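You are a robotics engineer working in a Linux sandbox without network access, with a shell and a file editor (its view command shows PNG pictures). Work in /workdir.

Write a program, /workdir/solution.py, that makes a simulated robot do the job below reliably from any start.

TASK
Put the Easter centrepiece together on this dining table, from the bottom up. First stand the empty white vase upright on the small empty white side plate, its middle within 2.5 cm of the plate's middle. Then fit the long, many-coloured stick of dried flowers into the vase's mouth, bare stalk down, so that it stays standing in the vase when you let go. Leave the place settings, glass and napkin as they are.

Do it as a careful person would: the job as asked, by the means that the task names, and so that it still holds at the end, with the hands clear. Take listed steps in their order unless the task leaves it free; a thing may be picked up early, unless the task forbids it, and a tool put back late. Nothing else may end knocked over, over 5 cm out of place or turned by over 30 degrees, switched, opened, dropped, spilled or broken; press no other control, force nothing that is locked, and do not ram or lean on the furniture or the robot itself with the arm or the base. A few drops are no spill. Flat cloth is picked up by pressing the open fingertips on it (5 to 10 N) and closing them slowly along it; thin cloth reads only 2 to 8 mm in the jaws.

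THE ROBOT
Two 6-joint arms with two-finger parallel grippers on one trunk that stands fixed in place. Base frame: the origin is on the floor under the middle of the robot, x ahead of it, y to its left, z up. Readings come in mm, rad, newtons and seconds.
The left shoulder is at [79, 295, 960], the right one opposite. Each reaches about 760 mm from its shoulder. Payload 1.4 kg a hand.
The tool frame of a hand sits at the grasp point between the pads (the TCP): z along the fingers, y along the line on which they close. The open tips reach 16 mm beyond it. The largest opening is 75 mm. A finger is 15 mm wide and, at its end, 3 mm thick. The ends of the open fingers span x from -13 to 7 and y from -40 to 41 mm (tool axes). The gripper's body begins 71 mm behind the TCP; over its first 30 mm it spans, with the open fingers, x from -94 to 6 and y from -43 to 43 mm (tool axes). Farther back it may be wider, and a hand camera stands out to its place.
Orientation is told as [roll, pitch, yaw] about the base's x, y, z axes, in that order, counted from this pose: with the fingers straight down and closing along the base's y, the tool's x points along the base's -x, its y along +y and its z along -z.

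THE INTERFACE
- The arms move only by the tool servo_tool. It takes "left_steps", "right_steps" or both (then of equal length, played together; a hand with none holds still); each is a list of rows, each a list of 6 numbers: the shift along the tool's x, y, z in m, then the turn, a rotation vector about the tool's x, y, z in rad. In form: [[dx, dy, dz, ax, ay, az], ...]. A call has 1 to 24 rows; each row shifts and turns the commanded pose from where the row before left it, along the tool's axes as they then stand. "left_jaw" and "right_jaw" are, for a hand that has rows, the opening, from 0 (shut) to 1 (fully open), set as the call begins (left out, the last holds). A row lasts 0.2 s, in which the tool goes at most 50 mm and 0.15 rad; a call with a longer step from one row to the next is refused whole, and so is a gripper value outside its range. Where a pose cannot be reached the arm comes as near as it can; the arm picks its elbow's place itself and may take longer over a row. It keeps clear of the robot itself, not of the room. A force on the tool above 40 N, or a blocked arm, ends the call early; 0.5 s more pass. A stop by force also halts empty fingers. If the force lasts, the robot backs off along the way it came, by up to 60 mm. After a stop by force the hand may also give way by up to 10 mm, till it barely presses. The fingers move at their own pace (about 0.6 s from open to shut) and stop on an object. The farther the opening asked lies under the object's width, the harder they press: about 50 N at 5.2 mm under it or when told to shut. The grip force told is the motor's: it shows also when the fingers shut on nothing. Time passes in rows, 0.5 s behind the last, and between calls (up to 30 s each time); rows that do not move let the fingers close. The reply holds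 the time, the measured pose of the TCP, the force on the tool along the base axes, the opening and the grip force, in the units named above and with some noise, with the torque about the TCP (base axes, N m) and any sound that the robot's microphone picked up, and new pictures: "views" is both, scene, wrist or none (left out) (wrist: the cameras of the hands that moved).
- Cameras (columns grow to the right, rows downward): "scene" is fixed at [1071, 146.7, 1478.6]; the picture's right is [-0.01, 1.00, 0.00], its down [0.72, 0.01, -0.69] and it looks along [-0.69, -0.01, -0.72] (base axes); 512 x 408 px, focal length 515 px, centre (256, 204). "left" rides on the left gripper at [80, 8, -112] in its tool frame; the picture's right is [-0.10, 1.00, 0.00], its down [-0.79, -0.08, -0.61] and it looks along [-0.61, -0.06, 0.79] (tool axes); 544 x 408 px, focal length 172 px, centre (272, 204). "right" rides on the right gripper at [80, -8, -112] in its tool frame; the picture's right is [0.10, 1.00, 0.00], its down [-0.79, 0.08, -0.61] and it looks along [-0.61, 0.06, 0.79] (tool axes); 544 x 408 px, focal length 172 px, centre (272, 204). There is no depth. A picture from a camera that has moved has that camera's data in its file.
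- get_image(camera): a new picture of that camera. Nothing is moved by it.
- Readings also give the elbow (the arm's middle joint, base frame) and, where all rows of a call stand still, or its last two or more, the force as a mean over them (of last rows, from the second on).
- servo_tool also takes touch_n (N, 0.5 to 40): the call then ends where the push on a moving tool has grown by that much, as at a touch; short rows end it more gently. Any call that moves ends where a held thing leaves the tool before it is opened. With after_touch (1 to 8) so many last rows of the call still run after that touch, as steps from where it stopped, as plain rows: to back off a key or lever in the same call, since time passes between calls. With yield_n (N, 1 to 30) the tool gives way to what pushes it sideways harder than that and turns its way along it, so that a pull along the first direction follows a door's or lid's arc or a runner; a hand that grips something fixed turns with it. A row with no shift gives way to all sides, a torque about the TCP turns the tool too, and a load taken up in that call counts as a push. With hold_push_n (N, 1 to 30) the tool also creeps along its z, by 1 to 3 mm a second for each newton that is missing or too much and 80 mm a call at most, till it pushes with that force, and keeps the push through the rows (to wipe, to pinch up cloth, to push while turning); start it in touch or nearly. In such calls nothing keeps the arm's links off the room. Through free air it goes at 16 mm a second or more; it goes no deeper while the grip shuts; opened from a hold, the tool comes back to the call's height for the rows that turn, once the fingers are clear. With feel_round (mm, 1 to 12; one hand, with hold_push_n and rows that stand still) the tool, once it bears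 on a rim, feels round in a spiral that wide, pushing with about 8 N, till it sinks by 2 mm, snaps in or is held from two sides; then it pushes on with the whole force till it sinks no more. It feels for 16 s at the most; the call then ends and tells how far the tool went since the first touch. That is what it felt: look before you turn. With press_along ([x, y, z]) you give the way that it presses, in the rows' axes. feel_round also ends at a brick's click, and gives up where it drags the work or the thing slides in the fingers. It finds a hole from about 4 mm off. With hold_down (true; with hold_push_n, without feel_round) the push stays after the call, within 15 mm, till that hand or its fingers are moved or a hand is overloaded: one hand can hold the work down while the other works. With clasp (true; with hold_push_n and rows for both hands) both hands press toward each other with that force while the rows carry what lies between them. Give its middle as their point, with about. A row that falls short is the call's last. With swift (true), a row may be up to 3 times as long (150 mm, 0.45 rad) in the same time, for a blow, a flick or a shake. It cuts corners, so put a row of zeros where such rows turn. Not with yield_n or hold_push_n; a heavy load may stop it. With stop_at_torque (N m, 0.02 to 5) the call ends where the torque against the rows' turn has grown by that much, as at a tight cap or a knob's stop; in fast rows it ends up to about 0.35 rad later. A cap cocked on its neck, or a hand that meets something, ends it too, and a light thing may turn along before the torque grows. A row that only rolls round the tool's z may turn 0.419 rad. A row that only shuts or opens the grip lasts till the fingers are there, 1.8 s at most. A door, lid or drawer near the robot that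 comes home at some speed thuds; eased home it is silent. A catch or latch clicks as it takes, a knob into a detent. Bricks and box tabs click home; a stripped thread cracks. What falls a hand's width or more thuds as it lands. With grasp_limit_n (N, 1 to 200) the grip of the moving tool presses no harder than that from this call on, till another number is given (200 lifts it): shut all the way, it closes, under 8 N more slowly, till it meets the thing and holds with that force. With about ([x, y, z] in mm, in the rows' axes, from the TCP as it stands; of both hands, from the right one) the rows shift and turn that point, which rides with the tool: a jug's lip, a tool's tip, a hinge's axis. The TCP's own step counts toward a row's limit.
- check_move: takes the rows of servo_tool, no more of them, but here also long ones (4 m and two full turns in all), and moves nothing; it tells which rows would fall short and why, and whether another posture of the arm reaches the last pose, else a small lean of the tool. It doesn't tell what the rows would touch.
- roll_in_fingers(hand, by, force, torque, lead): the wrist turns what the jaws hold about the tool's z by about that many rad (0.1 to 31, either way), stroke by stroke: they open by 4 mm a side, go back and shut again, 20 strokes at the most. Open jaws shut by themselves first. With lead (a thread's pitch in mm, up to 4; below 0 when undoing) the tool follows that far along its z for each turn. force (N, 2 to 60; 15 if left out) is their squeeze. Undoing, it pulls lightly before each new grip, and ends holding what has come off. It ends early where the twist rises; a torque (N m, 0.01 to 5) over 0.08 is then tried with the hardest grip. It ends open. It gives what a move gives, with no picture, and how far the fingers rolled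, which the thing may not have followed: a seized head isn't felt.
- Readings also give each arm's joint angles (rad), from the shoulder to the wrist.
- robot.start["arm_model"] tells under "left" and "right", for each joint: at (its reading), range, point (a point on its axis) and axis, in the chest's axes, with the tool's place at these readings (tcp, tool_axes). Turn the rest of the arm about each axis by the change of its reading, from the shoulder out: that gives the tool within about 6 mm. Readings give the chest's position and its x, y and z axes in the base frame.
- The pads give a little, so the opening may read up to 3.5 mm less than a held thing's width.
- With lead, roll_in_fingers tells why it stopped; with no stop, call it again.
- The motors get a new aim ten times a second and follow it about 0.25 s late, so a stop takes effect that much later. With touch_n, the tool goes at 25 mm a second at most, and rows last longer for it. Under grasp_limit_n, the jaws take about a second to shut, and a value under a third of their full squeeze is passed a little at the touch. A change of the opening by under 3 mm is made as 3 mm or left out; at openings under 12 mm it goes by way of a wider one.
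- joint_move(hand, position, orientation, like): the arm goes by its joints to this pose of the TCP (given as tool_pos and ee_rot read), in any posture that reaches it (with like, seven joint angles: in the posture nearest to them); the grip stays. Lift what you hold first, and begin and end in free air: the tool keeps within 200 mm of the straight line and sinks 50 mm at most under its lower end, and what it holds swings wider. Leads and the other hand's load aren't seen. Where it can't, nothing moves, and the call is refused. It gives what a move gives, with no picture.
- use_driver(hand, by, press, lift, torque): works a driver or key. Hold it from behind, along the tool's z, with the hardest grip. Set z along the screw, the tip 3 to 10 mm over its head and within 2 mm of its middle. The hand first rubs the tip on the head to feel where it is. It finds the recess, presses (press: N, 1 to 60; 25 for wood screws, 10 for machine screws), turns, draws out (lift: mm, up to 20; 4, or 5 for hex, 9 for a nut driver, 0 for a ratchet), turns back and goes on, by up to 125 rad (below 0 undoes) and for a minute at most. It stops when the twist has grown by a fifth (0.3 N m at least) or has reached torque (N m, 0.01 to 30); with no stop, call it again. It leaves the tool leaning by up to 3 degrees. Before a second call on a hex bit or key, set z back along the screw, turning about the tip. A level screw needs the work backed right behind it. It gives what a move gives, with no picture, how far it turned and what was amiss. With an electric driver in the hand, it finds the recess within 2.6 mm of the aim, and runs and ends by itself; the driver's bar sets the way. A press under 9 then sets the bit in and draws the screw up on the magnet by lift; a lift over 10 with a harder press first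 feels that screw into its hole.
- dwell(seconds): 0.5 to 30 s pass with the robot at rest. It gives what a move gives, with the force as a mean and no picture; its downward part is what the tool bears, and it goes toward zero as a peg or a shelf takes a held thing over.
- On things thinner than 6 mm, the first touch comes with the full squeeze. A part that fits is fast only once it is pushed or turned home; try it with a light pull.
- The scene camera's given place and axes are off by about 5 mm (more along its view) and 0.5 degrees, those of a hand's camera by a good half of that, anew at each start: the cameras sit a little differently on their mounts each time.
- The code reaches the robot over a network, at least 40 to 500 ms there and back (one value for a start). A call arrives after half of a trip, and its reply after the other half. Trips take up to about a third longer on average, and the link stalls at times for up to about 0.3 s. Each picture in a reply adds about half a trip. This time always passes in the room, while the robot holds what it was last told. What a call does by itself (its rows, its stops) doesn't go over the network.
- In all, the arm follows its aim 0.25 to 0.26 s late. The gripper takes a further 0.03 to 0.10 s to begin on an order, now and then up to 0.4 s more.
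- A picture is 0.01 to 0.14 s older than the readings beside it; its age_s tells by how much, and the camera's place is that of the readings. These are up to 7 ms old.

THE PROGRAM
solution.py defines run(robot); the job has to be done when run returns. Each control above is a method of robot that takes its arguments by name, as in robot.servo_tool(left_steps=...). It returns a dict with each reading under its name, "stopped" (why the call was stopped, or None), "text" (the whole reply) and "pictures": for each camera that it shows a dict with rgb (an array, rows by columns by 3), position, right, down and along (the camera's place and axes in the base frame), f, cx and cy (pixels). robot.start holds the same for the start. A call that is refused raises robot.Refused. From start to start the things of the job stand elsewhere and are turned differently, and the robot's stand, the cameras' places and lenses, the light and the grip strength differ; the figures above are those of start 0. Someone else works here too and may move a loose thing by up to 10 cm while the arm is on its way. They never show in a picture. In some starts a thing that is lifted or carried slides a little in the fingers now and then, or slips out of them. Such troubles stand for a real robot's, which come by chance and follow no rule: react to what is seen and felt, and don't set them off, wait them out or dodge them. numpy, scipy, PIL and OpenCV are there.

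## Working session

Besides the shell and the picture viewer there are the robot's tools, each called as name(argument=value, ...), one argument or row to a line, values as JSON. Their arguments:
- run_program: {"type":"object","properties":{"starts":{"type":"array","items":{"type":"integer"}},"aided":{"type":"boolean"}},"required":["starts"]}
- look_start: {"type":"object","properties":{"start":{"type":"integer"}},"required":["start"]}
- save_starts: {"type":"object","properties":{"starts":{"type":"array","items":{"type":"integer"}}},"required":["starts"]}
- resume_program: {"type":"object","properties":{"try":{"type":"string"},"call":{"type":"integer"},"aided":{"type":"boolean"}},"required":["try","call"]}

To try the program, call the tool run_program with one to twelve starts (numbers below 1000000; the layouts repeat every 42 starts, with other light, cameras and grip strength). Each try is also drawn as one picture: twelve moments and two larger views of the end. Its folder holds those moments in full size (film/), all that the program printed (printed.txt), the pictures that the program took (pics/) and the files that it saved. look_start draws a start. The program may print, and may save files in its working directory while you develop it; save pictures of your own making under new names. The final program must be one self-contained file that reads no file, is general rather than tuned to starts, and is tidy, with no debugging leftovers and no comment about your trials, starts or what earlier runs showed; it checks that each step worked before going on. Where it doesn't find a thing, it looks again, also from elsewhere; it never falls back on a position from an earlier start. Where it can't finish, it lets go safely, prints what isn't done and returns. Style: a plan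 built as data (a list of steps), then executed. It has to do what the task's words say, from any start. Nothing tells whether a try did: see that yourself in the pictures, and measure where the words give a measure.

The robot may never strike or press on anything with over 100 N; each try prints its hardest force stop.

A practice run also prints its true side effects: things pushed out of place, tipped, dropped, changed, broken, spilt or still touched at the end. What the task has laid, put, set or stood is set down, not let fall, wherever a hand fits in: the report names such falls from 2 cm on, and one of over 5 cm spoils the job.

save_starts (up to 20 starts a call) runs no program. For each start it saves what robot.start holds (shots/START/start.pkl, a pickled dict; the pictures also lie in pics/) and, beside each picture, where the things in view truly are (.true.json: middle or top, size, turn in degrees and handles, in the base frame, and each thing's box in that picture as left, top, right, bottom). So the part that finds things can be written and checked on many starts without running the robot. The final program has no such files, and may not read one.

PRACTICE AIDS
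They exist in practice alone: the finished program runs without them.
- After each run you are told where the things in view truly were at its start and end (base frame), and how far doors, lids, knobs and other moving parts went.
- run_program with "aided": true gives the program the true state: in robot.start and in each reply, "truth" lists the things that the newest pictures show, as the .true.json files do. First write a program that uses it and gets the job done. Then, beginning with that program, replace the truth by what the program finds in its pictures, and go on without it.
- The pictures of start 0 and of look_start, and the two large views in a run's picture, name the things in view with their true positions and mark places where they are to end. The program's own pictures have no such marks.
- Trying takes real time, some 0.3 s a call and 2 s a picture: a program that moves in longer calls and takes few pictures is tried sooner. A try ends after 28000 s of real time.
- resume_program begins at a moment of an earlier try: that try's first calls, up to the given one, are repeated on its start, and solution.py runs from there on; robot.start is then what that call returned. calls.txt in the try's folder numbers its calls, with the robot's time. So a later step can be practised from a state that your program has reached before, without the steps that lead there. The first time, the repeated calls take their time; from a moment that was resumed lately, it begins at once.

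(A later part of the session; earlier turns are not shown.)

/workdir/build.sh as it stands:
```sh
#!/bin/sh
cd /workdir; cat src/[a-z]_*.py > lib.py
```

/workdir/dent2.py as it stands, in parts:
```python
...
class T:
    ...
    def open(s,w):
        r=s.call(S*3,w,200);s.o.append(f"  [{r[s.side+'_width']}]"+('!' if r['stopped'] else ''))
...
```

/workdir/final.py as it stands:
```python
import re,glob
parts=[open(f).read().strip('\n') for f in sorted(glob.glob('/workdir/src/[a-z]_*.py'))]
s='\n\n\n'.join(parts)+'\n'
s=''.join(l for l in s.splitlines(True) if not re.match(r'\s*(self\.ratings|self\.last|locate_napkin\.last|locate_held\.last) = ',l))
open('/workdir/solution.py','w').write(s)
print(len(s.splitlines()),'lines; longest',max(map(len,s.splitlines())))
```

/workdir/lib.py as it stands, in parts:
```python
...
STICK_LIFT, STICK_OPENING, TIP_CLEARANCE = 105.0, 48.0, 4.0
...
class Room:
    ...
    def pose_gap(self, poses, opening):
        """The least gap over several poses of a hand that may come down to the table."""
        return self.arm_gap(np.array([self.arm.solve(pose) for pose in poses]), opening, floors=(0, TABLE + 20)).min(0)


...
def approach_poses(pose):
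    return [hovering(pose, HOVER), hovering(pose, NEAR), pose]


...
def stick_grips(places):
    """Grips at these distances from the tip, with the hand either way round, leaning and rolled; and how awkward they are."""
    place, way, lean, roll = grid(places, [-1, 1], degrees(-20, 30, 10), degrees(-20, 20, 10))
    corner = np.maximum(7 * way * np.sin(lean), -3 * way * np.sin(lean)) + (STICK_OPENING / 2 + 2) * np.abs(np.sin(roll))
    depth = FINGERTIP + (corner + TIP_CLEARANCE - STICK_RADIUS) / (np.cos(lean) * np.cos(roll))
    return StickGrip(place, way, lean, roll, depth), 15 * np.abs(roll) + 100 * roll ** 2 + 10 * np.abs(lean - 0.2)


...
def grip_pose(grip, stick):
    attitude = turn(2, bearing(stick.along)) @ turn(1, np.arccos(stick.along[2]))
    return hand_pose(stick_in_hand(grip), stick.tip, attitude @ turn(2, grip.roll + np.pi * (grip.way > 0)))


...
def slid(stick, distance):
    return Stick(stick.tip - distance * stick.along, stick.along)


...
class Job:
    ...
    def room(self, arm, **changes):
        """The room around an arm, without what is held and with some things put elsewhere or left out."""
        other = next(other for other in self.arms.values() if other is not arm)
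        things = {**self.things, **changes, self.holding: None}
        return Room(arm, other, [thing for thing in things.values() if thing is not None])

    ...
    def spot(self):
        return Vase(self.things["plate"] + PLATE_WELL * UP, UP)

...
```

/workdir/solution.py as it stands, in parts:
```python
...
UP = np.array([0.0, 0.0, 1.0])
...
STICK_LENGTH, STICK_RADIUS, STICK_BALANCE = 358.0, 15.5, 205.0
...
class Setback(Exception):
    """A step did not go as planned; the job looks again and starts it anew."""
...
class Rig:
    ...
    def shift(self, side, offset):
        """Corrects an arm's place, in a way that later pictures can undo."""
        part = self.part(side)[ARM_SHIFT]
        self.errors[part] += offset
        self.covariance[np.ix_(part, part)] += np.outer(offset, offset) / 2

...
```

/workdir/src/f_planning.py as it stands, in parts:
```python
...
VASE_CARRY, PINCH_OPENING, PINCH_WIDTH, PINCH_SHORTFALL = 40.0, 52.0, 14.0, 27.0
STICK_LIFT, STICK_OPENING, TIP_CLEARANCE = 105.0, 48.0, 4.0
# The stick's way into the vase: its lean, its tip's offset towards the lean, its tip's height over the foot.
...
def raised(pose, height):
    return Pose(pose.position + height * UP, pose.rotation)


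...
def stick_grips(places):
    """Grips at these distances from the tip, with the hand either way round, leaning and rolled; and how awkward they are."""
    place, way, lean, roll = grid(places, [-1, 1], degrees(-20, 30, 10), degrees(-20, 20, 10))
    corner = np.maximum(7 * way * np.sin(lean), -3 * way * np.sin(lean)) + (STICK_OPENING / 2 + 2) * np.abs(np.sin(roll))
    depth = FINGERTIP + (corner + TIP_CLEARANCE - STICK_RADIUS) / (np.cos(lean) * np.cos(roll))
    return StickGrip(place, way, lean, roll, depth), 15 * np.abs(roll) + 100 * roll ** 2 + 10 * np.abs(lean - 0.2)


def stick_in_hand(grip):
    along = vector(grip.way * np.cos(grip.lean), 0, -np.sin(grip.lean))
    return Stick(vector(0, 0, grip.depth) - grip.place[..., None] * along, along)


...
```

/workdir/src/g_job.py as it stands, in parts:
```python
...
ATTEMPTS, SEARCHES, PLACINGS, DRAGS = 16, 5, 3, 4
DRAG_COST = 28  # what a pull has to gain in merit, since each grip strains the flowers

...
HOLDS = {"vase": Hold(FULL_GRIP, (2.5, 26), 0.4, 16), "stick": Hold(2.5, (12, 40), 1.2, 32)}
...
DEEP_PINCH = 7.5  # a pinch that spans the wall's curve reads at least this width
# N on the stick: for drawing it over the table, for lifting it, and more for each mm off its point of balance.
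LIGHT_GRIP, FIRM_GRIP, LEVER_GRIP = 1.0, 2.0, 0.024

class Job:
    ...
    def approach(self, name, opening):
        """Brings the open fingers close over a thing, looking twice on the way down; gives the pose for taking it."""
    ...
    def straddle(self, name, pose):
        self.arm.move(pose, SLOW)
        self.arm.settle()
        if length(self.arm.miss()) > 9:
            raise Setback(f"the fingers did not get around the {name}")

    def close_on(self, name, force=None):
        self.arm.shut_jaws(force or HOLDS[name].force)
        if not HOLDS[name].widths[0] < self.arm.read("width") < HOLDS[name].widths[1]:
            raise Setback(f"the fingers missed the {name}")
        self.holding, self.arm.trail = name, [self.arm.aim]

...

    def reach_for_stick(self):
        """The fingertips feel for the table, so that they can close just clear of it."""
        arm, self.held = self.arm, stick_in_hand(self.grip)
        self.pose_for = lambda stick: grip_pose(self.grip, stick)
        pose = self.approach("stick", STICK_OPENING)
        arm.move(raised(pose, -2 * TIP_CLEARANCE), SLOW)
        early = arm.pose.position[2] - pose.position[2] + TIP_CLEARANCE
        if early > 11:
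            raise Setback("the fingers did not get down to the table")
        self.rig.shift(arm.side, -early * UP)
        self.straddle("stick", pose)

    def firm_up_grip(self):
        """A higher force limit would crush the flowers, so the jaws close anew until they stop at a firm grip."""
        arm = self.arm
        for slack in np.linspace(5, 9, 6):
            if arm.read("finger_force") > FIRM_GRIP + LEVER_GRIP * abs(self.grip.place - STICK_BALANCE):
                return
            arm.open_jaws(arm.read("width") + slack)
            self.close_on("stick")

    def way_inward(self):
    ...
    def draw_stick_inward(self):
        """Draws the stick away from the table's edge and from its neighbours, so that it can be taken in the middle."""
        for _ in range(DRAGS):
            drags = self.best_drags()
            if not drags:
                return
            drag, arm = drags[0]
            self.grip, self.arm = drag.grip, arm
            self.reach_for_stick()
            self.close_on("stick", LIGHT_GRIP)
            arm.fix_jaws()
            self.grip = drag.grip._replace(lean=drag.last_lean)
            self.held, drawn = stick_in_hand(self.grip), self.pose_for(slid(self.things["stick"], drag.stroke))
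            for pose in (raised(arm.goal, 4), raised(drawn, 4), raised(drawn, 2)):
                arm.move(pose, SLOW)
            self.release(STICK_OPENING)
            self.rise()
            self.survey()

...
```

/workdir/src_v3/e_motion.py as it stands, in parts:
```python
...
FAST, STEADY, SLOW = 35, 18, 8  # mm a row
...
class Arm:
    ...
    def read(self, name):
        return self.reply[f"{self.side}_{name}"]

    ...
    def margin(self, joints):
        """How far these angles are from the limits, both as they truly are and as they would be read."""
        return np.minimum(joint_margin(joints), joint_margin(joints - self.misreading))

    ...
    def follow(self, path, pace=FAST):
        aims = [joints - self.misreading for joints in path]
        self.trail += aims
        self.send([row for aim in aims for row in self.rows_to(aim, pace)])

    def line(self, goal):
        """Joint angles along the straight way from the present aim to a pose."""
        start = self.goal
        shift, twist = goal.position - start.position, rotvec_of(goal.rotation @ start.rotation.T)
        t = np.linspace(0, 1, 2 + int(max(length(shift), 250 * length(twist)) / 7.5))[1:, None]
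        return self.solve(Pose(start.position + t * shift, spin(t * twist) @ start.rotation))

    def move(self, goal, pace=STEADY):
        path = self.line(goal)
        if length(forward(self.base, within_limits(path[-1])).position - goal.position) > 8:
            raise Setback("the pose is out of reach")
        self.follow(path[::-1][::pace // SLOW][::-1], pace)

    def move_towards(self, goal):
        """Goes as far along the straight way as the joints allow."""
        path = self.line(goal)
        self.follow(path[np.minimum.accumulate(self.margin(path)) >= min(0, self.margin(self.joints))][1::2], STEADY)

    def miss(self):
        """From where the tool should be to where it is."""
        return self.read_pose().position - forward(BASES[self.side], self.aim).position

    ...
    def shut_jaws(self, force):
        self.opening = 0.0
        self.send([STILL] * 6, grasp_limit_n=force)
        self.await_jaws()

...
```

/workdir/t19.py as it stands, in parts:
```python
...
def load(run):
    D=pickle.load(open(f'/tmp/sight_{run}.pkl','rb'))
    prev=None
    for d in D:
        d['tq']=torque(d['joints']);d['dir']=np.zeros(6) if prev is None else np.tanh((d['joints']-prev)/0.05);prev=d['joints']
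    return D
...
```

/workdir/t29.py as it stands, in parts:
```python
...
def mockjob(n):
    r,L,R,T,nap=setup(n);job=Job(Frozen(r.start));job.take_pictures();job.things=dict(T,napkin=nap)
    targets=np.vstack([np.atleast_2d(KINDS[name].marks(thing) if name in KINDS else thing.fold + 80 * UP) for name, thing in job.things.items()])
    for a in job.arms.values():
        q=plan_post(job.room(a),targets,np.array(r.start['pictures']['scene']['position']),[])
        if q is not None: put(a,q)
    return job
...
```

```bash
cd /workdir && cat > zl.py <<'EOF'
import pickle,sys
import numpy as np
from scipy.spatial.transform import Rotation as R
FD=np.diag([-1.,1,-1])
for run in sys.argv[1:]:
    L=pickle.load(open(f'runs/{run}/log.pkl','rb'));print('==',run)
    idx=[i for i,(n,k,r) in enumerate(L) if k.get('grasp_limit_n',200)<50]
    for i in idx:
        s='left' if 'left_steps' in L[i][1] else 'right';o=[]
        j=i
        while 'views' not in L[j][1]: j-=1
        for m in range(j+1,min(i+7,len(L))):
            n,k,r=L[m];rot=R.from_euler('xyz',L[m-1][2][s+'_ee_rot']).as_matrix()@FD;d=np.zeros(3)
            for row in k.get(s+'_steps',[]):
                d+=rot@np.array(row[:3])*1000;rot=rot@R.from_rotvec(row[3:]).as_matrix()
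            o.append(f"#{n}{'C' if m==i else ''} dz{d[2]:+.1f} z{r[s+'_tool_pos'][2]:.1f} {r[s+'_width']}/{r[s+'_finger_force']}")
        print(' | '.join(o))
EOF
python3 zl.py 075_start3 075_start6 075_start9 075_start11 042_start3 043_start101
```

```text
== 075_start3
#61 dz-7.9 z817.4 48.0/0.2 | #62 dz-40.2 z783.9 48.0/0.1 | #63 dz+21.0 z784.6 48.0/0.1 | #64 dz+3.3 z785.4 48.0/0.0 | #65C dz+0.0 z786.6 29.1/0.7 | #66 dz+0.0 z786.6 29.1/0.9 | #67 dz+0.0 z786.6 29.1/1.1 | #68 dz+7.0 z791.2 29.1/0.3 | #69 dz-21.4 z786.2 29.0/0.0 | #70 dz-1.6 z784.7 29.0/0.0 | #71 dz-3.6 z786.3 29.0/0.1
#84 dz-8.2 z813.7 48.0/0.1 | #85 dz-40.1 z782.5 48.0/0.5 | #86 dz+21.5 z785.2 48.0/0.0 | #87C dz+0.0 z783.7 25.0/4.8 | #88 dz+0.0 z783.9 24.9/4.3 | #89 dz+0.0 z783.5 24.9/38.3 | #90 dz+4.8 z784.6 25.6/0.4 | #91 dz-18.0 z782.9 25.5/0.1 | #92 dz-3.5 z784.1 25.5/0.0 | #93 dz+0.0 z783.8 47.5/0.1
#105 dz-9.0 z807.3 47.5/0.1 | #106 dz-39.6 z780.5 47.5/0.5 | #107 dz+26.1 z784.1 47.5/0.1 | #108C dz+0.0 z787.3 21.0/5.0 | #109 dz+0.0 z787.4 21.0/4.7 | #110 dz+0.0 z785.9 24.3/1.4 | #111 dz+4.0 z788.4 23.6/11.7 | #112 dz-18.1 z788.8 21.4/0.7 | #113 dz+0.0 z788.7 21.6/0.9 | #114 dz+2.1 z784.8 21.7/0.6
#132 dz-9.3 z813.9 47.6/0.0 | #133 dz-40.0 z780.6 47.6/0.3 | #134 dz+25.2 z783.8 47.6/0.1 | #135C dz+0.0 z786.3 25.2/2.1 | #136 dz+0.0 z786.3 25.2/2.6 | #137 dz+0.0 z786.3 25.2/2.6 | #138 dz+4.0 z787.3 25.1/1.3 | #139 dz-17.9 z783.1 24.8/0.3 | #140 dz-3.1 z782.7 24.8/0.0 | #141 dz+0.0 z782.5 47.7/0.1
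#154 dz-6.5 z805.9 47.7/0.1 | #155 dz-39.0 z780.0 47.9/1.0 | #156 dz+27.6 z782.2 47.7/0.0 | #157C dz+0.0 z784.5 26.1/2.3 | #158 dz+0.0 z784.6 26.1/2.0 | #159 dz+0.0 z784.7 26.1/2.1 | #160 dz+4.0 z786.2 25.9/1.0 | #161 dz-14.4 z784.5 25.7/0.0 | #162 dz-3.7 z783.7 25.7/0.1 | #163 dz+0.0 z784.1 47.7/0.1
#175 dz-4.7 z805.1 47.7/0.1 | #176 dz-41.4 z777.8 47.9/0.2 | #177 dz+30.1 z781.6 47.7/0.1 | #178C dz+0.0 z787.8 26.4/2.8 | #179 dz+0.0 z787.8 26.4/3.1 | #180 dz+0.0 z787.8 26.4/2.6 | #181 dz+12.9 z809.5 25.9/0.1 | #182 dz+30.6 z827.2 25.9/0.0 | #183 dz+28.6 z849.4 25.9/0.0 | #184 dz+26.0 z876.3 25.9/0.0
#199 dz-8.1 z804.4 47.9/0.1 | #200 dz-38.7 z777.7 47.9/0.5 | #201 dz+29.3 z780.4 47.9/0.1 | #202C dz+0.0 z780.6 28.3/5.6 | #203 dz+0.0 z780.6 28.3/5.8 | #204 dz+0.0 z780.3 28.3/5.6 | #205 dz+7.9 z801.9 28.3/5.7 | #206 dz+38.5 z824.8 28.3/5.7 | #207 dz+21.6 z847.1 28.3/6.1 | #208 dz+32.6 z881.7 28.3/6.1
== 075_start6
#60 dz-12.0 z814.4 47.4/0.1 | #61 dz-39.6 z779.8 47.4/0.1 | #62 dz+22.2 z783.6 47.4/0.0 | #63C dz+0.0 z784.6 24.3/5.9 | #64 dz+0.0 z784.7 21.3/4.2 | #65 dz+0.0 z784.7 21.3/4.4 | #66 dz+0.0 z784.7 21.3/4.8 | #67 dz+4.2 z785.9 21.3/4.1 | #68 dz+0.0 z786.3 21.3/3.5 | #69 dz-11.9 z784.9 21.3/4.0
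#91 dz-9.6 z813.8 48.0/0.0 | #92 dz-39.3 z780.8 48.0/0.1 | #93 dz+22.1 z784.6 48.0/0.1 | #94C dz+0.0 z785.1 32.1/1.2 | #95 dz+0.0 z785.1 32.1/1.4 | #96 dz+0.0 z785.1 32.1/0.6 | #97 dz+4.3 z785.6 32.1/0.7 | #98 dz+2.2 z807.4 32.1/0.0 | #99 dz+2.2 z806.5 32.1/0.1 | #100 dz-3.8 z805.8 32.1/0.0
#113 dz-9.0 z819.3 48.0/0.1 | #114 dz-39.4 z789.0 48.0/0.0 | #115 dz+26.9 z795.2 48.0/0.0 | #116C dz+0.0 z797.3 24.9/3.9 | #117 dz+0.0 z797.3 24.9/3.8 | #118 dz+0.0 z797.3 24.9/4.6 | #119 dz+3.9 z797.5 24.9/4.0 | #120 dz+2.8 z817.4 24.3/1.0 | #121 dz-6.1 z816.7 24.3/1.7 | #122 dz+0.0 z817.1 48.3/0.0
#135 dz-3.4 z833.0 48.0/0.1 | #136 dz-43.9 z798.9 48.0/0.1 | #137 dz+21.3 z803.4 48.0/0.1 | #138C dz+0.0 z803.3 29.1/4.8 | #139 dz+0.0 z803.3 29.1/4.3 | #140 dz+0.0 z803.3 28.8/4.4 | #141 dz+25.2 z824.2 29.1/4.3 | #142 dz+29.4 z847.6 29.1/4.2 | #143 dz+24.8 z873.5 29.1/3.9 | #144 dz+17.1 z896.1 29.1/4.1
== 075_start9
#35 dz-8.0 z819.4 47.7/0.1 | #36 dz-40.1 z785.5 47.7/0.1 | #37 dz+23.3 z796.6 47.7/0.0 | #38 dz-7.1 z786.7 47.7/0.1 | #39C dz+0.0 z785.4 25.9/3.8 | #40 dz+0.0 z785.4 25.9/3.5 | #41 dz+0.0 z785.4 25.9/3.6 | #42 dz+15.0 z795.1 25.9/3.0 | #43 dz-11.4 z796.9 25.5/1.9 | #44 dz+1.1 z798.2 25.5/2.0 | #45 dz-6.2 z792.6 25.5/1.9
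#59 dz-9.1 z824.4 47.7/0.1 | #60 dz-39.8 z786.7 47.7/0.2 | #61 dz+14.7 z792.4 47.7/0.1 | #62C dz+0.0 z791.3 25.9/4.9 | #63 dz+0.0 z791.3 25.9/5.8 | #64 dz+0.0 z791.3 25.9/4.5 | #65 dz+19.5 z815.2 25.9/5.3 | #66 dz+32.3 z847.2 25.9/5.5 | #67 dz+34.3 z870.3 25.9/5.5 | #68 dz+21.8 z888.9 25.9/5.6
== 075_start11
#36 dz-8.0 z824.9 47.6/0.0 | #37 dz-40.3 z789.3 47.6/0.1 | #38 dz+24.6 z793.8 47.6/0.0 | #39C dz+0.0 z796.7 24.5/4.2 | #40 dz+0.0 z796.7 24.5/4.2 | #41 dz+0.0 z796.7 24.5/4.3 | #42 dz+4.0 z797.3 24.5/4.0 | #43 dz-13.5 z796.6 24.1/3.2 | #44 dz-0.4 z796.0 24.1/2.9 | #45 dz-4.8 z793.3 24.1/2.9
#59 dz-8.6 z818.0 47.9/0.0 | #60 dz-40.0 z779.9 47.9/0.1 | #61 dz+18.3 z780.9 47.9/0.0 | #62 dz+3.0 z784.0 47.9/0.0 | #63C dz+0.0 z784.2 26.2/4.6 | #64 dz+0.0 z784.2 26.2/4.8 | #65 dz+0.0 z784.2 26.2/4.3 | #66 dz+15.3 z807.2 26.2/5.2 | #67 dz+40.2 z833.1 26.2/5.2 | #68 dz+20.9 z858.2 26.2/5.2 | #69 dz+21.4 z886.9 26.2/5.0
== 042_start3
#37 dz-8.6 z811.4 48.0/0.1 | #38 dz-39.9 z776.0 48.0/0.0 | #39 dz+23.0 z779.3 48.0/0.1 | #40C dz+0.0 z780.4 29.5/2.0 | #41 dz+0.0 z780.4 29.5/1.9 | #42 dz+0.0 z780.4 29.5/1.6 | #43 dz+4.0 z780.9 29.5/1.9 | #44 dz-12.0 z783.5 29.5/1.2 | #45 dz-5.5 z779.6 29.4/1.7 | #46 dz+0.0 z779.6 48.4/0.0
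#58 dz-8.0 z811.6 48.0/0.0 | #59 dz-39.9 z775.2 48.0/0.1 | #60 dz+23.7 z776.9 48.0/0.1 | #61 dz+2.3 z780.8 48.0/0.0 | #62C dz+0.0 z781.9 29.4/1.9 | #63 dz+0.0 z781.9 29.4/2.3 | #64 dz+0.0 z781.9 29.4/1.9 | #65 dz+6.0 z786.9 29.4/1.1 | #66 dz-17.2 z780.7 29.4/1.6 | #67 dz-5.1 z779.6 29.5/1.8 | #68 dz+0.0 z779.6 48.4/0.0
#80 dz-6.2 z814.4 48.0/0.0 | #81 dz-37.7 z779.9 48.0/0.0 | #82 dz+21.7 z780.7 48.0/0.0 | #83 dz+3.3 z786.0 48.0/0.1 | #84C dz+0.0 z785.8 26.6/2.2 | #85 dz+0.0 z785.8 26.6/2.2 | #86 dz+0.0 z785.8 26.6/1.7 | #87 dz+4.1 z789.1 26.5/1.8 | #88 dz-17.2 z786.4 26.4/1.6 | #89 dz-4.5 z786.0 26.4/0.7 | #90 dz+0.0 z782.7 48.4/0.2
#102 dz-3.8 z813.9 48.0/0.1 | #103 dz-41.7 z776.9 48.0/0.2 | #104 dz+21.8 z779.1 48.0/0.1 | #105 dz+1.8 z780.6 48.0/0.0 | #106C dz+0.0 z781.6 26.2/4.6 | #107 dz+0.0 z781.6 26.2/5.2 | #108 dz+0.0 z781.6 26.2/4.6 | #109 dz+25.9 z804.2 26.2/5.4 | #110 dz+26.3 z830.7 26.2/5.3 | #111 dz+26.3 z854.9 26.2/5.6 | #112 dz+22.9 z880.0 26.2/4.8
== 043_start101
#77 dz-6.5 z802.6 47.9/0.1 | #78 dz-41.7 z776.4 47.9/0.3 | #79 dz+23.4 z777.4 47.9/0.1 | #80 dz+3.0 z779.9 47.9/0.2 | #81C dz+0.0 z781.8 29.2/1.7 | #82 dz+0.0 z781.8 29.2/1.2 | #83 dz+0.0 z781.8 29.2/1.1 | #84 dz+4.0 z781.9 29.2/1.1 | #85 dz-11.7 z781.9 29.2/0.8 | #86 dz-8.5 z778.1 29.2/1.3 | #87 dz+0.0 z777.2 48.3/0.1
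#99 dz-8.1 z804.7 47.9/0.0 | #100 dz-40.5 z778.1 48.1/0.3 | #101 dz+25.1 z782.6 47.9/0.0 | #102C dz+0.0 z782.5 25.7/3.1 | #103 dz+0.0 z782.5 25.7/2.8 | #104 dz+0.0 z782.5 25.7/2.7 | #105 dz+4.0 z783.0 25.5/2.2 | #106 dz-11.5 z787.8 25.3/1.9 | #107 dz-6.3 z787.4 25.3/1.2 | #108 dz+0.0 z784.8 48.3/0.0
#120 dz-8.1 z805.4 47.9/0.0 | #121 dz-40.1 z776.4 47.9/0.1 | #122 dz+21.4 z777.1 47.9/0.0 | #123 dz+3.3 z777.7 47.9/0.1 | #124 dz+2.7 z780.7 47.9/0.1 | #125C dz+0.0 z780.4 26.0/4.0 | #126 dz+0.0 z780.4 26.0/4.6 | #127 dz+0.0 z780.4 26.0/4.2 | #128 dz+14.2 z791.9 26.0/4.6 | #129 dz+29.6 z818.4 26.0/4.6 | #130 dz+26.1 z846.0 26.0/4.6 | #131 dz+26.3 z870.9 26.0/4.7
```

```bash
cd /workdir && cat dent2.py; sed -n 50,70p runs/075_start3/calls.txt | cut -c1-160; grep -n "def shift" -A12 src/d_rig.py; grep -n "def doubt" -A12 src/d_rig.py
```

```text
import sys;sys.path.insert(0,"/workdir")
import numpy as np,cv2
S=[[0.]*6]
class T:
    def __init__(s,robot,side='left'): s.r=robot;s.out=open('dent.txt','w');s.o=[];s.side=side;s.sign=1
    def g(s,r): return f"{r[s.side+'_width']}/{r[s.side+'_finger_force']}"+('!' if r['stopped'] else '')
    def call(s,rows,w=None,lim=None,**k):
        if w is not None:k[s.side+'_jaw']=w/75
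        if lim is not None:k['grasp_limit_n']=lim
        return s.r.servo_tool(**{s.side+'_steps':rows},**k)
    def open(s,w):
        r=s.call(S*3,w,200);s.o.append(f"  [{r[s.side+'_width']}]"+('!' if r['stopped'] else ''))
    def close(s,w,lim,tiny=True):
        s.sign*=-1
        r=s.call([[s.sign*1e-4,0,0,0,0,0]] if tiny else S*4,w,lim);t=f"{w:.1f}@{lim:g}>"+s.g(r)
        r=s.r.dwell(seconds=0.5);t+=','+s.g(r)
        r=s.call(S);t+=','+s.g(r)
        s.o.append(t);return r[s.side+'_width'],r[s.side+'_finger_force']
    def pic(s):
        s.call(S*3,48,200)
        r=s.call(S,views='wrist');im=np.asarray(r['pictures'][s.side]['rgb'],float)[60:150,200:340]
        m=np.clip((im[...,2]-im[...,1]-4)/16,0,1)
        print(*s.o,'  PX %.1f'%m.sum(1).mean(),file=s.out);s.out.flush();s.o=[]
50 114.1 s servo_tool
51 115.5 s servo_tool
52 117.0 s servo_tool
53 117.8 s servo_tool
54 125.9 s servo_tool
55 127.7 s servo_tool
56 128.5 s servo_tool
57 138.1 s servo_tool
58 139.0 s servo_tool
59 143.8 s servo_tool
60 144.6 s servo_tool
61 148.8 s servo_tool
62 150.6 s servo_tool
63 152.1 s servo_tool
64 152.9 s servo_tool
65 155.9 s servo_tool
66 156.8 s servo_tool
67 157.6 s servo_tool
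68 158.4 s servo_tool
69 163.8 s servo_tool
70 166.3 s servo_tool
72:    def shift(self, side, offset):
73-        """Corrects an arm's place, in a way that later pictures can undo."""
74-        part = self.part(side)[ARM_SHIFT]
75-        self.errors[part] += offset
76-        self.covariance[np.ix_(part, part)] += np.outer(offset, offset) / 2
77-
78-    @staticmethod
79-    def eyes(view, errors):
80-        position, axes = view.told
81-        if view.camera in BASES:
82-            read = forward(BASES[view.camera], view.joints)
83-            true = forward(BASES[view.camera] + errors[:, ARM_SHIFT], view.joints + errors[:, JOINTS])
84-            change = true.rotation @ read.rotation.T
63:    def doubt(self, side, joints):
64-        """Widens the estimate for an arm that has moved. The joints' errors turn the tool but hardly shift it."""
65-        sizes = DRIFT * np.sqrt(length(joints - self.postures[side])) if side in self.postures else HAND_ERRORS
66-        places = forward(BASES[side], joints + np.vstack([np.zeros(6), 1e-3 * np.eye(6)])).position
67-        effects = np.eye(ERRORS)
68-        effects[ARM_SHIFT, JOINTS] = (places[0] - places[1:]).T / 1e-3
69-        self.covariance[np.ix_(self.part(side), self.part(side))] += (effects * sizes ** 2) @ effects.T
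70-        self.postures[side] = joints
71-
72-    def shift(self, side, offset):
73-        """Corrects an arm's place, in a way that later pictures can undo."""
74-        part = self.part(side)[ARM_SHIFT]
75-        self.errors[part] += offset
```

```bash
cd /workdir && cat > t51.py <<'EOF'
from t29 import *
import lib
for n in map(int,sys.argv[1:]):
    job=mockjob(n);job.things['vase']=job.spot();st=job.things['stick'];a=job.arms['left'];print('layout',n)
    for s in (124,):
      grips,aw=stick_grips([s]);P=approach_poses(grip_pose(grips,st))
      G=[job.room(a,stick=None,**k).pose_gap(P,STICK_OPENING).reshape(2,6,5) for k in ({},dict(vase=None),dict(napkin=None),dict(vase=None,napkin=None))]
      for w in (1,):
        for l in range(6): print(' way',2*w-1,'lean %3d'%(10*l-20),*[' '.join('%4d'%x for x in g[w,l]) for g in G],sep=' |')
EOF
python3 t51.py 0 1 3 9 6
```

```text
layout 0
 way |1 |lean -20 |-284 -214   10   12   18 |-284 -214   10   12   18 |-284 -214   10   12   18 |-284 -214   10   12   18
 way |1 |lean -10 |-261  -78    4  -14    4 |-261  -78    4  -14    4 |-261  -78   10   12   17 |-261  -78   10   12   17
 way |1 |lean   0 |-244    5    9   -3   -1 |-244    5    9   -3   -1 |-244    5   10   11   16 |-244    5   10   11   16
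 way |1 |lean  10 |-235    2   10   -2  -10 |-235   10   10   -2  -10 |-235    2   11   11   17 |-235   10   11   11   17
 way |1 |lean  20 |-232   -8    1   -6  -10 |-232    9    1   -6  -10 |-232   -8    3   11   16 |-232    9   11   11   16
 way |1 |lean  30 |-193  -15   -5  -14  -22 |-193    0   -5  -14  -22 |-193  -15   -3    8   16 |-193    7   10   11   16
layout 1
 way |1 |lean -20 |-271 -197 -120   13   19 |-271 -197 -120   13   19 |-271 -197 -120   13   19 |-271 -197 -120   13   19
 way |1 |lean -10 |-248 -171    4  -14    4 |-248 -171    4  -14    4 |-248 -171   11   13   18 |-248 -171   11   13   18
 way |1 |lean   0 |-232 -151    9   -3   -1 |-232 -151    9   -3   -1 |-232 -151   11   12   17 |-232 -151   11   12   17
 way |1 |lean  10 |-223 -140   10   -2  -10 |-223 -140   10   -2  -10 |-223 -140   12   12   17 |-223 -140   12   12   17
 way |1 |lean  20 |-220 -135    1   -6  -10 |-220 -135    1   -6  -10 |-220 -135    4   12   17 |-220 -135   12   12   17
 way |1 |lean  30 |-224 -138   -5  -14  -22 |-224 -138   -5  -14  -22 |-224 -138   -2    8   17 |-224 -138   11   12   17
layout 3
 way |1 |lean -20 |-273 -202 -128   -6   18 |-273 -202 -128   -6   18 |-273 -202 -128   -6   18 |-273 -202 -128   -6   18
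 way |1 |lean -10 |-246 -169  -91  -14    4 |-246 -169  -91  -14    4 |-246 -169  -91   12   17 |-246 -169  -91   12   17
 way |1 |lean   0 |-223 -143    9   -3   -1 |-223 -143    9   -3   -1 |-223 -143   10   11   16 |-223 -143   10   11   16
 way |1 |lean  10 |-208 -124   10   -2  -10 |-208 -124   10   -2  -10 |-208 -124   11   11   17 |-208 -124   11   11   17
 way |1 |lean  20 |-197 -111    1   -6  -10 |-197 -111    1   -6  -10 |-197 -111    3   11   16 |-197 -111   11   11   16
 way |1 |lean  30 |-192 -103   -5  -14  -22 |-192 -103   -5  -14  -22 |-192 -103   -3    8   16 |-192 -103   10   11   16
layout 9
 way |1 |lean -20 |-262 -188 -110  -39  -21 |-262 -188 -110  -39  -21 |-262 -188 -110  -39  -21 |-262 -188 -110  -39  -21
 way |1 |lean -10 |-236 -156  -74  -21    4 |-236 -156  -74  -21    4 |-236 -156  -74  -21   18 |-236 -156  -74  -21   18
 way |1 |lean   0 |-214 -131  -45   -3   -1 |-214 -131  -45   -3   -1 |-214 -131  -45   10   17 |-214 -131  -45   10   17
 way |1 |lean  10 |-199 -113  -24   -2  -10 |-199 -113  -24   -2  -10 |-199 -113  -24   12   17 |-199 -113  -24   12   17
 way |1 |lean  20 |-188 -100  -21   -6  -10 |-188 -100  -21   -6  -10 |-188 -100  -21   12   17 |-188 -100  -21   12   17
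 way |1 |lean  30 |-183  -92  -21  -14  -22 |-183  -92  -21  -14  -22 |-183  -92  -21    8   17 |-183  -92  -21   12   17
layout 6
 way |1 |lean -20 |-289 -243 -203 -179 -162 |-289 -243 -203 -179 -162 |-289 -243 -203 -179 -162 |-289 -243 -203 -179 -162
 way |1 |lean -10 |-236 -184  -68  -14    4 |-236 -184  -68  -14    4 |-236 -184  -68   12   18 |-236 -184  -68   12   18
 way |1 |lean   0 |-183   11    9   -3   -1 |-183   11    9   -3   -1 |-183   11   11   12   17 |-183   11   11   12   17
 way |1 |lean  10 |  -5    3   10   -2  -10 |   7   11   10   -2  -10 |  -5    3   11   12   17 |   7   11   11   12   17
 way |1 |lean  20 | -17   -7    1   -6  -10 |   5    9    1   -6  -10 | -17   -7    3   12   17 |   5    9   11   12   17
 way |1 |lean  30 | -27  -15   -5  -14  -22 |   4    0   -5  -14  -22 | -27  -15   -3    8   16 |   4    7   11   12   16
```

```bash
cd /workdir && cat > t51.py <<'EOF'
from t29 import *
import lib
for n in map(int,sys.argv[1:]):
    job=mockjob(n);job.things['vase']=job.spot();st=job.things['stick'];a=job.arms['left'];print('layout',n,' columns: stroke 0,30,60,90,150,210 x roll -10,0,10,20')
    grips,aw=stick_grips([124])
    G=[job.room(a,stick=None,plate=None).pose_gap(approach_poses(grip_pose(grips,slid(st,d)))[0 if d in(0,210) else 2:],STICK_OPENING if d in (0,210) else 30).reshape(2,6,5) for d in (0,30,60,90,150,210)]
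    for l in range(6): print('lean %3d'%(10*l-20),*[' '.join('%3d'%max(x,-99) for x in g[1,l,1:]) for g in G],sep=' |')
EOF
python3 t51.py 0 1 3 9 6
```

```text
layout 0  columns: stroke 0,30,60,90,150,210 x roll -10,0,10,20
lean -20 |-99  19  13  19 | -2  22  21  19 |-99  22  21  19 |-99  20  21  19 |-99 -53 -21  19 |-99 -99 -99 -61
lean -10 |-78   4 -14   4 | 24  22  14  16 | 28  38  37  34 |-77  38  37  34 |-76 -21  37  34 |-99 -99 -43 -21
lean   0 |  5   9  -3  -1 | 11   6  -9  -1 | 18  26  12   8 | 34  46  37  35 |-31  46  51  47 |-99 -46 -21  47
lean  10 |  2  10  -2 -10 |  6   5 -10 -14 |  7  11  -2 -17 | 18  29  15   9 |  8  55  54  50 |-74 -21  54  50
lean  20 | -8   1  -6 -10 | 13  14  -4  -8 |  7   4 -12 -13 | 13  20   4  -8 | 48  54  45  36 |-30  49  53  49
lean  30 |-15  -5 -14 -22 | 11  16   0  -5 | 13   6  -2  -9 | 13  10  -1  -8 | 40  45  34  24 | 12  45  49  46
layout 1  columns: stroke 0,30,60,90,150,210 x roll -10,0,10,20
lean -20 |-99 -99  13  19 |-99 -21  21  19 |-99 -23  21  19 |-99 -30 -21  19 |-99 -42 -21 -21 |-99 -99 -87 -34
lean -10 |-99   4 -14   4 |-70  22  14  16 |-71   4  37  34 |-71 -21  37  34 |-71 -21 -21  34 |-99 -86 -24 -21
lean   0 |-99   9  -3  -1 |-44   6  -9  -1 |-40  26  12   8 |-37  22  37  35 |-29 -21  35  47 |-99 -35 -21 -21
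lean  10 |-99  10  -2 -10 |  6   5 -10 -14 |-21  11  -2 -17 |-21  29  15   9 |-21 -21  54  50 |-69 -21 -21  50
lean  20 |-99   1  -6 -10 | 14  14  -4  -8 |  8   4 -12 -13 |-13  20   4  -8 |-21  51  45  36 |-28 -21  51  49
lean  30 |-99  -5 -14 -22 | 12  16   0  -5 | 14   6  -2  -9 | 13  10  -1  -8 |-21  45  34  24 |-21   8  49  46
layout 3  columns: stroke 0,30,60,90,150,210 x roll -10,0,10,20
lean -20 |-99 -99  -6  19 |-99 -28   7  19 |-99 -34 -21  19 |-99 -40 -21 -21 |-99 -50 -21 -21 |-99 -99 -92 -42
lean -10 |-99 -91 -14   4 |-71 -21  14  16 |-71 -21  31  34 |-71 -21 -21  34 |-70 -21 -21 -21 |-99 -83 -24 -21
lean   0 |-99   9  -3  -1 |-38   6  -9  -1 |-34 -21  12   8 |-30 -21  37  35 |-22 -21 -21  42 |-99 -27 -21 -21
lean  10 |-99  10  -2 -10 |-21   5 -10 -14 |-21  11  -2 -17 |-21   9  15   9 |-21 -21  27  50 |-52 -21 -21 -21
lean  20 |-99   1  -6 -10 |  8  14  -4  -8 |-21   4 -12 -13 |-21  20   4  -8 |-21 -21  45  36 |-21 -21 -21  49
lean  30 |-99  -5 -14 -22 | 11  16   0  -5 | 13   6  -2  -9 |  3  10  -1  -8 |-21  45  34  24 |-21 -21  49  46
layout 9  columns: stroke 0,30,60,90,150,210 x roll -10,0,10,20
lean -20 |-99 -99 -39 -21 |-99 -21 -21 -21 |-99 -24 -21 -21 |-99 -30 -21 -21 |-99 -41 -21 -21 |-99 -99 -74 -21
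lean -10 |-99 -74 -21   4 |-65 -21 -21  16 |-66 -21 -21  11 |-67 -21 -21 -21 |-67 -21 -21 -21 |-99 -72 -21 -21
lean   0 |-99 -45  -3  -1 |-34 -21  -9  -1 |-31 -21 -21   8 |-28 -21 -21  35 |-21 -21 -21 -21 |-95 -21 -21 -21
lean  10 |-99 -24  -2 -10 |-21 -21 -10 -14 |-21 -21  -2 -17 |-21 -21 -21   9 |-21 -21 -21  15 |-49 -21 -21 -21
lean  20 |-99 -21  -6 -10 |-21 -21  -4  -8 |-21 -21 -12 -13 |-21 -21   4  -8 |-21 -21 -21  36 |-21 -21 -21 -21
lean  30 |-92 -21 -14 -22 |-21  16   0  -5 |-21   6  -2  -9 |-21 -21  -1  -8 |-21 -21  34  24 |-21 -21 -21  46
layout 6  columns: stroke 0,30,60,90,150,210 x roll -10,0,10,20
lean -20 |-99 -99 -99 -99 |-99 -99 -70 -48 |-99 -99 -72 -51 |-99 -99 -74 -54 |-99 -99 -76 -59 |-99 -99 -99 -99
lean -10 |-99 -68 -14   4 |-76  -2  14  16 |-72 -24 -21  14 |-69 -23 -21 -21 |-63 -21 -21 -21 |-99 -99 -75 -57
lean   0 | 12   9  -3  -1 | 11   6  -9  -1 |-21  26  12   8 |-21 -21   1  35 |-21 -21 -21 -21 |-60 -21 -21 -21
lean  10 |  3  10  -2 -10 |  6   5 -10 -14 |  7  11  -2 -17 |-21  29  15   9 |-21 -21 -21  11 |-21 -21 -21 -21
lean  20 | -7   1  -6 -10 | 13  14  -4  -8 |  8   4 -12 -13 | 13  20   4  -8 |-21  25  45  36 |-21 -21 -21 -21
lean  30 |-15  -5 -14 -22 | 12  16   0  -5 | 13   6  -2  -9 | 13  10  -1  -8 | 40  45  34  24 |-21 -21  38  46
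```

```bash
cd /workdir && python3 - <<'EOF'
p='src/f_planning.py';s=open(p).read()
s=s.replace("STICK_LIFT, STICK_OPENING, TIP_CLEARANCE = 105.0, 48.0, 4.0","STICK_LIFT, STICK_OPENING, TIP_CLEARANCE = 105.0, 48.0, 3.0")
s=s.replace("+ (STICK_OPENING / 2 + 2) * np.abs(np.sin(roll))","+ (STICK_RADIUS + 2) * np.abs(np.sin(roll))")
open(p,'w').write(s)
p='src/e_motion.py';s=open(p).read()
s=s.replace('''    def move_towards(self, goal):
        """Goes as far along the straight way as the joints allow."""
        path = self.line(goal)
        self.follow(path[np.minimum.accumulate(self.margin(path)) >= min(0, self.margin(self.joints))][1::2], STEADY)
''','''    def move_towards(self, goal, pace=STEADY):
        """Goes as far along the straight way as the joints allow."""
        path = self.line(goal)
        path = path[np.minimum.accumulate(self.margin(path)) >= min(0, self.margin(self.joints))]
        self.follow(path[::-1][::pace // SLOW][::-1], pace)
''')
open(p,'w').write(s)
p='src/g_job.py';s=open(p).read()
a=s.index('    def reach_for_stick');b=s.index('    def firm_up_grip')
s=s[:a]+'''    def reach_for_stick(self):
        """The fingertips feel for the table, so that they can close just clear of it.

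        They come to that height from above; the joints' friction then keeps the round stick from pushing them up.
        """
        arm, self.held = self.arm, stick_in_hand(self.grip)
        self.pose_for = lambda stick: grip_pose(self.grip, stick)
        pose = self.approach("stick", STICK_OPENING)
        touch = raised(pose, (STICK_OPENING / 2 - STICK_RADIUS) * abs(np.sin(self.grip.roll)) - TIP_CLEARANCE)
        arm.move(raised(touch, -6), SLOW)
        early = arm.pose.position[2] - touch.position[2]
        if early > 11:
            raise Setback("the fingers did not get down to the table")
        self.rig.shift(arm.side, -early * UP)
        arm.move(raised(pose, 12), SLOW)
        self.straddle("stick", pose)
        if arm.miss()[2] > 1:
            arm.move(raised(pose, -arm.miss()[2]), SLOW)

'''+s[b:]
s=s.replace('''            self.close_on("stick", LIGHT_GRIP)
''','''            self.close_on("stick")
''')
s=s.replace('''            for pose in (raised(arm.goal, 4), raised(drawn, 4), raised(drawn, 2)):
                arm.move(pose, SLOW)
''','''            arm.move(raised(arm.goal, DRAG_LIFT), SLOW)
            arm.move_towards(raised(drawn, DRAG_LIFT), SLOW)
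            arm.move(raised(arm.goal, 3 - DRAG_LIFT), SLOW)
''')
s=s.replace('''    def close_on(self, name, force=None):
        self.arm.shut_jaws(force or HOLDS[name].force)''','''    def close_on(self, name):
        self.arm.shut_jaws(HOLDS[name].force)''')
s=s.replace('''# N on the stick: for drawing it over the table, for lifting it, and more for each mm off its point of balance.
LIGHT_GRIP, FIRM_GRIP, LEVER_GRIP = 1.0, 2.0, 0.024''','''FIRM_GRIP, LEVER_GRIP = 2.0, 0.024  # N for lifting the stick, and more for each mm off its point of balance''')
s=s.replace('DRAG_COST = 28','DRAG_LIFT = 9.0\nDRAG_COST = 28')
open(p,'w').write(s)
EOF
sh build.sh; cp dev.py solution.py
cat > ss.sh <<'EOF'
#!/bin/sh
# stick part of a run's log
for r in "$@"; do echo "== $r"; ./sm.sh $r | awk '/ release /{f++} f' | grep -E "close_on|SETB|release|HELD|hold" | sed -e 's/ q \[[^]]*\]//' -e 's/ F \[.*//' -e 's/  */ /g' -e 's/HELD \[[^]]*\]/HELD/' -e 's/ err .*//' | tail -n +2; python3 zl.py $r | tail -n +2; done
EOF
chmod +x ss.sh
```

```text
(no output)
```

run_program(
  starts=[3,6],
  aided=true,
)

```text
start 3: the program ran to its end; ended at 266 s after 113 calls; force stops 0; side effects: none; picture: runs/076_start3/film.png
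truly, at the start (base frame, mm): vase middle [731.0, 263.0, 820.0], turned -29.0 degrees; side plate middle [523.0, -28.0, 768.0], turned 135.0 degrees; dried flower palm middle [464.0, 47.0, 775.0], turned -135.0 degrees; tall glass middle [387.0, 111.0, 828.0], turned 135.0 degrees; soup spoon middle [242.0, 258.0, 766.0], turned -42.0 degrees; folded daffodil napkin middle [409.0, 80.0, 837.0], turned -133.0 degrees; boiled egg half middle [430.0, 344.0, 777.0], turned 39.0 degrees; soup plate middle [417.0, 357.0, 784.0], turned 126.0 degrees; glass charger plate middle [417.0, 361.0, 770.0], turned -154.0 degrees; sausage slice middle [422.0, 388.0, 773.0], turned 135.0 degrees; fork middle [525.0, 534.0, 766.0], turned -48.0 degrees
truly, at the end (base frame, mm): vase middle [524.0, -32.0, 824.0], turned -61.0 degrees; side plate middle [523.0, -28.0, 768.0], turned 135.0 degrees; dried flower palm middle [475.0, -9.0, 927.0], turned 155.0 degrees; vase top [524.0, -32.0, 770.0], turned -61.0 degrees; boiled egg half middle [430.0, 344.0, 777.0], turned 39.0 degrees; soup plate middle [417.0, 357.0, 784.0], turned 126.0 degrees; glass charger plate middle [417.0, 361.0, 770.0], turned -154.0 degrees; sausage slice middle [422.0, 388.0, 773.0], turned 135.0 degrees; tall glass middle [387.0, 111.0, 828.0], turned 135.0 degrees; folded daffodil napkin middle [409.0, 80.0, 837.0], turned -133.0 degrees; soup spoon middle [242.0, 258.0, 766.0], turned -42.0 degrees; fork middle [525.0, 534.0, 766.0], turned -48.0 degrees; fork middle [718.0, -226.0, 766.0], turned 137.0 degrees
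Setback: stopped in row 9 (left hand): the held thing left the tool; the commanded pose is now the measured one

start 6: the program ran to its end; ended at 270 s after 113 calls; force stops 0; side effects: none; picture: runs/076_start6/film.png
truly, at the start (base frame, mm): vase middle [726.0, 18.0, 820.0], turned -8.0 degrees; side plate middle [350.0, -40.0, 768.0], turned 90.0 degrees; dried flower palm middle [362.0, 55.0, 775.0], turned -180.0 degrees; tall glass middle [352.0, 155.0, 828.0], turned 90.0 degrees; folded daffodil napkin middle [346.0, 117.0, 837.0], turned -178.0 degrees; soup spoon middle [353.0, 362.0, 766.0], turned -87.0 degrees; fork middle [348.0, -317.0, 766.0], turned 92.0 degrees; boiled egg half middle [548.0, 289.0, 777.0], turned -6.0 degrees; soup plate middle [547.0, 308.0, 784.0], turned 81.0 degrees; soup plate middle [552.0, -270.0, 784.0], turned -115.0 degrees; glass charger plate middle [550.0, -270.0, 770.0], turned 73.0 degrees; boiled egg half middle [549.0, -291.0, 777.0], turned -2.0 degrees; glass charger plate middle [550.0, 310.0, 770.0], turned 161.0 degrees; sausage slice middle [572.0, -252.0, 773.0], turned 90.0 degrees; sausage slice middle [573.0, 327.0, 773.0], turned 90.0 degrees
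truly, at the end (base frame, mm): vase middle [351.0, -43.0, 824.0], turned -50.0 degrees; side plate middle [350.0, -40.0, 768.0], turned 90.0 degrees; dried flower palm middle [397.0, -20.0, 928.0], turned 25.0 degrees; vase top [351.0, -43.0, 770.0], turned -50.0 degrees; fork middle [348.0, -317.0, 766.0], turned 92.0 degrees; boiled egg half middle [548.0, 289.0, 777.0], turned -6.0 degrees; soup plate middle [547.0, 308.0, 784.0], turned 81.0 degrees; glass charger plate middle [550.0, 310.0, 770.0], turned 161.0 degrees; sausage slice middle [573.0, 327.0, 773.0], turned 90.0 degrees; tall glass middle [352.0, 155.0, 828.0], turned 90.0 degrees; boiled egg half middle [549.0, -291.0, 777.0], turned -2.0 degrees; soup plate middle [552.0, -270.0, 784.0], turned -115.0 degrees; glass charger plate middle [550.0, -270.0, 770.0], turned 73.0 degrees; folded daffodil napkin middle [346.0, 117.0, 837.0], turned -178.0 degrees; sausage slice middle [572.0, -252.0, 773.0], turned 90.0 degrees; soup spoon middle [353.0, 362.0, 766.0], turned -87.0 degrees
Setback: stopped in row 12 (left hand): the held thing left the tool; the commanded pose is now the measured one
```

```bash
cd /workdir && python3 final.py; ./ss.sh 076_start3 076_start6
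```

```text
1583 lines; longest 126
== 076_start3
 hold [-117,0,-33] [0.94,0.0,0.34] tilt 28
#67 t=155 close_on l tcp [503,82,784] miss [-1,-1,0] w 25.6 g 2.8
#75 t=169 release l tcp [668,248,785] miss [1,0,-2] w 47.6 g 0.0
 hold [-158,0,100] [0.87,0.0,-0.5] tilt 32
#90 t=210 close_on l tcp [628,205,782] miss [0,0,-1] w 26.1 g 5.7
 HELD [ 0. -0.01 0. ] [-2. 0. 4. -3. 1. 1.] s 190 w 26.1 tilt 90 [620,203,872]
 HELD [0. 0.02 0. ] [-0. -1. 4. -4. -5. -1.] s 192 w 26.0 tilt 13 [495,-25,1097]
 HELD [ 0. 0.01 -0. ] [ 2. -0. 1. -2. 1. 1.] s 191 w 26.1 tilt 18 [491,-18,1010]
#107 t=249 release l tcp [464,-19,939] miss [-1,1,-1] w 75.0 g 0.1
#62 dz-8.4 z816.3 48.0/0.1 | #63 dz-38.3 z783.9 48.0/0.0 | #64 dz+32.9 z794.4 48.0/0.1 | #65 dz-26.6 z784.4 48.0/0.0 | #66C dz+0.0 z783.7 25.7/2.8 | #67 dz+0.0 z783.7 25.6/2.8 | #68 dz+0.0 z783.7 25.6/2.4 | #69 dz+23.2 z793.4 25.6/2.3 | #70 dz-14.7 z790.5 25.6/1.9 | #71 dz-1.4 z790.7 25.5/2.4 | #72 dz-10.9 z782.7 25.6/2.4
#85 dz-4.3 z811.7 47.6/0.1 | #86 dz-40.0 z776.9 47.6/0.3 | #87 dz+31.8 z784.7 47.6/0.0 | #88 dz-28.7 z777.7 47.6/0.0 | #89C dz+0.0 z777.3 26.0/5.6 | #90 dz+0.0 z777.3 26.1/5.7 | #91 dz+0.0 z777.3 26.1/6.1 | #92 dz+38.4 z800.9 26.1/5.6 | #93 dz+30.9 z827.1 26.1/5.6 | #94 dz+26.2 z850.8 26.1/6.0 | #95 dz+21.1 z876.4 26.1/5.8
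== 076_start6
 hold [-117,0,-33] [0.94,0.0,0.34] tilt 28
#65 t=155 close_on l tcp [420,49,783] miss [0,-2,0] w 24.0 g 4.2
#73 t=169 release l tcp [638,46,788] miss [0,-7,2] w 47.7 g 0.0
 hold [-193,0,75] [0.94,0.0,-0.34] tilt 20
#88 t=208 close_on l tcp [544,48,778] miss [0,1,-2] w 26.7 g 4.4
 HELD [0. 0. 0.] [-1. -0. 0. -1. -2. 1.] s 208 w 26.7 tilt 89 [554,47,877]
 HELD [-0. -0.01 -0.01] [-2. -0. 7. -1. -4. -1.] s 213 w 26.7 tilt 13 [402,-37,1094]
 HELD [ 0. -0.02 0.01] [-1. -0. 4. 0. -0. -2.] s 215 w 26.7 tilt 13 [378,-34,1089]
 HELD [-0. 0.01 -0.01] [ 1. -1. -2. -2. 6. 3.] s 214 w 26.7 tilt 18 [380,-24,1007]
#107 t=251 release l tcp [396,-21,966] miss [0,1,-1] w 75.0 g 0.0
#59 dz-12.0 z812.3 48.0/0.0 | #60 dz-37.7 z780.0 48.0/0.1 | #61 dz+32.3 z789.3 48.0/0.1 | #62 dz-26.0 z781.3 48.0/0.0 | #63 dz-1.3 z781.0 48.0/0.0 | #64C dz+0.0 z778.5 24.0/4.8 | #65 dz+0.0 z778.5 24.0/4.2 | #66 dz+0.0 z778.5 24.0/4.1 | #67 dz+23.1 z787.5 24.0/4.2 | #68 dz+6.0 z807.7 23.7/4.4 | #69 dz+5.3 z811.1 24.0/4.1 | #70 dz-8.9 z804.9 24.0/4.0
#83 dz-8.8 z831.2 48.0/0.0 | #84 dz-40.5 z792.7 48.0/0.7 | #85 dz+33.6 z804.3 48.0/0.1 | #86 dz-28.1 z793.1 48.0/0.0 | #87C dz+0.0 z793.1 26.7/4.4 | #88 dz+0.0 z793.1 26.7/4.4 | #89 dz+0.0 z793.1 26.7/4.5 | #90 dz+29.4 z821.4 26.7/4.8 | #91 dz+34.9 z843.4 26.7/4.7 | #92 dz+30.8 z869.8 26.7/4.6 | #93 dz+21.4 z895.7 26.7/4.5
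```

```bash
cd /workdir && cp solution.py v4.py && cp dev.py solution.py
```

```text
(no output)
```

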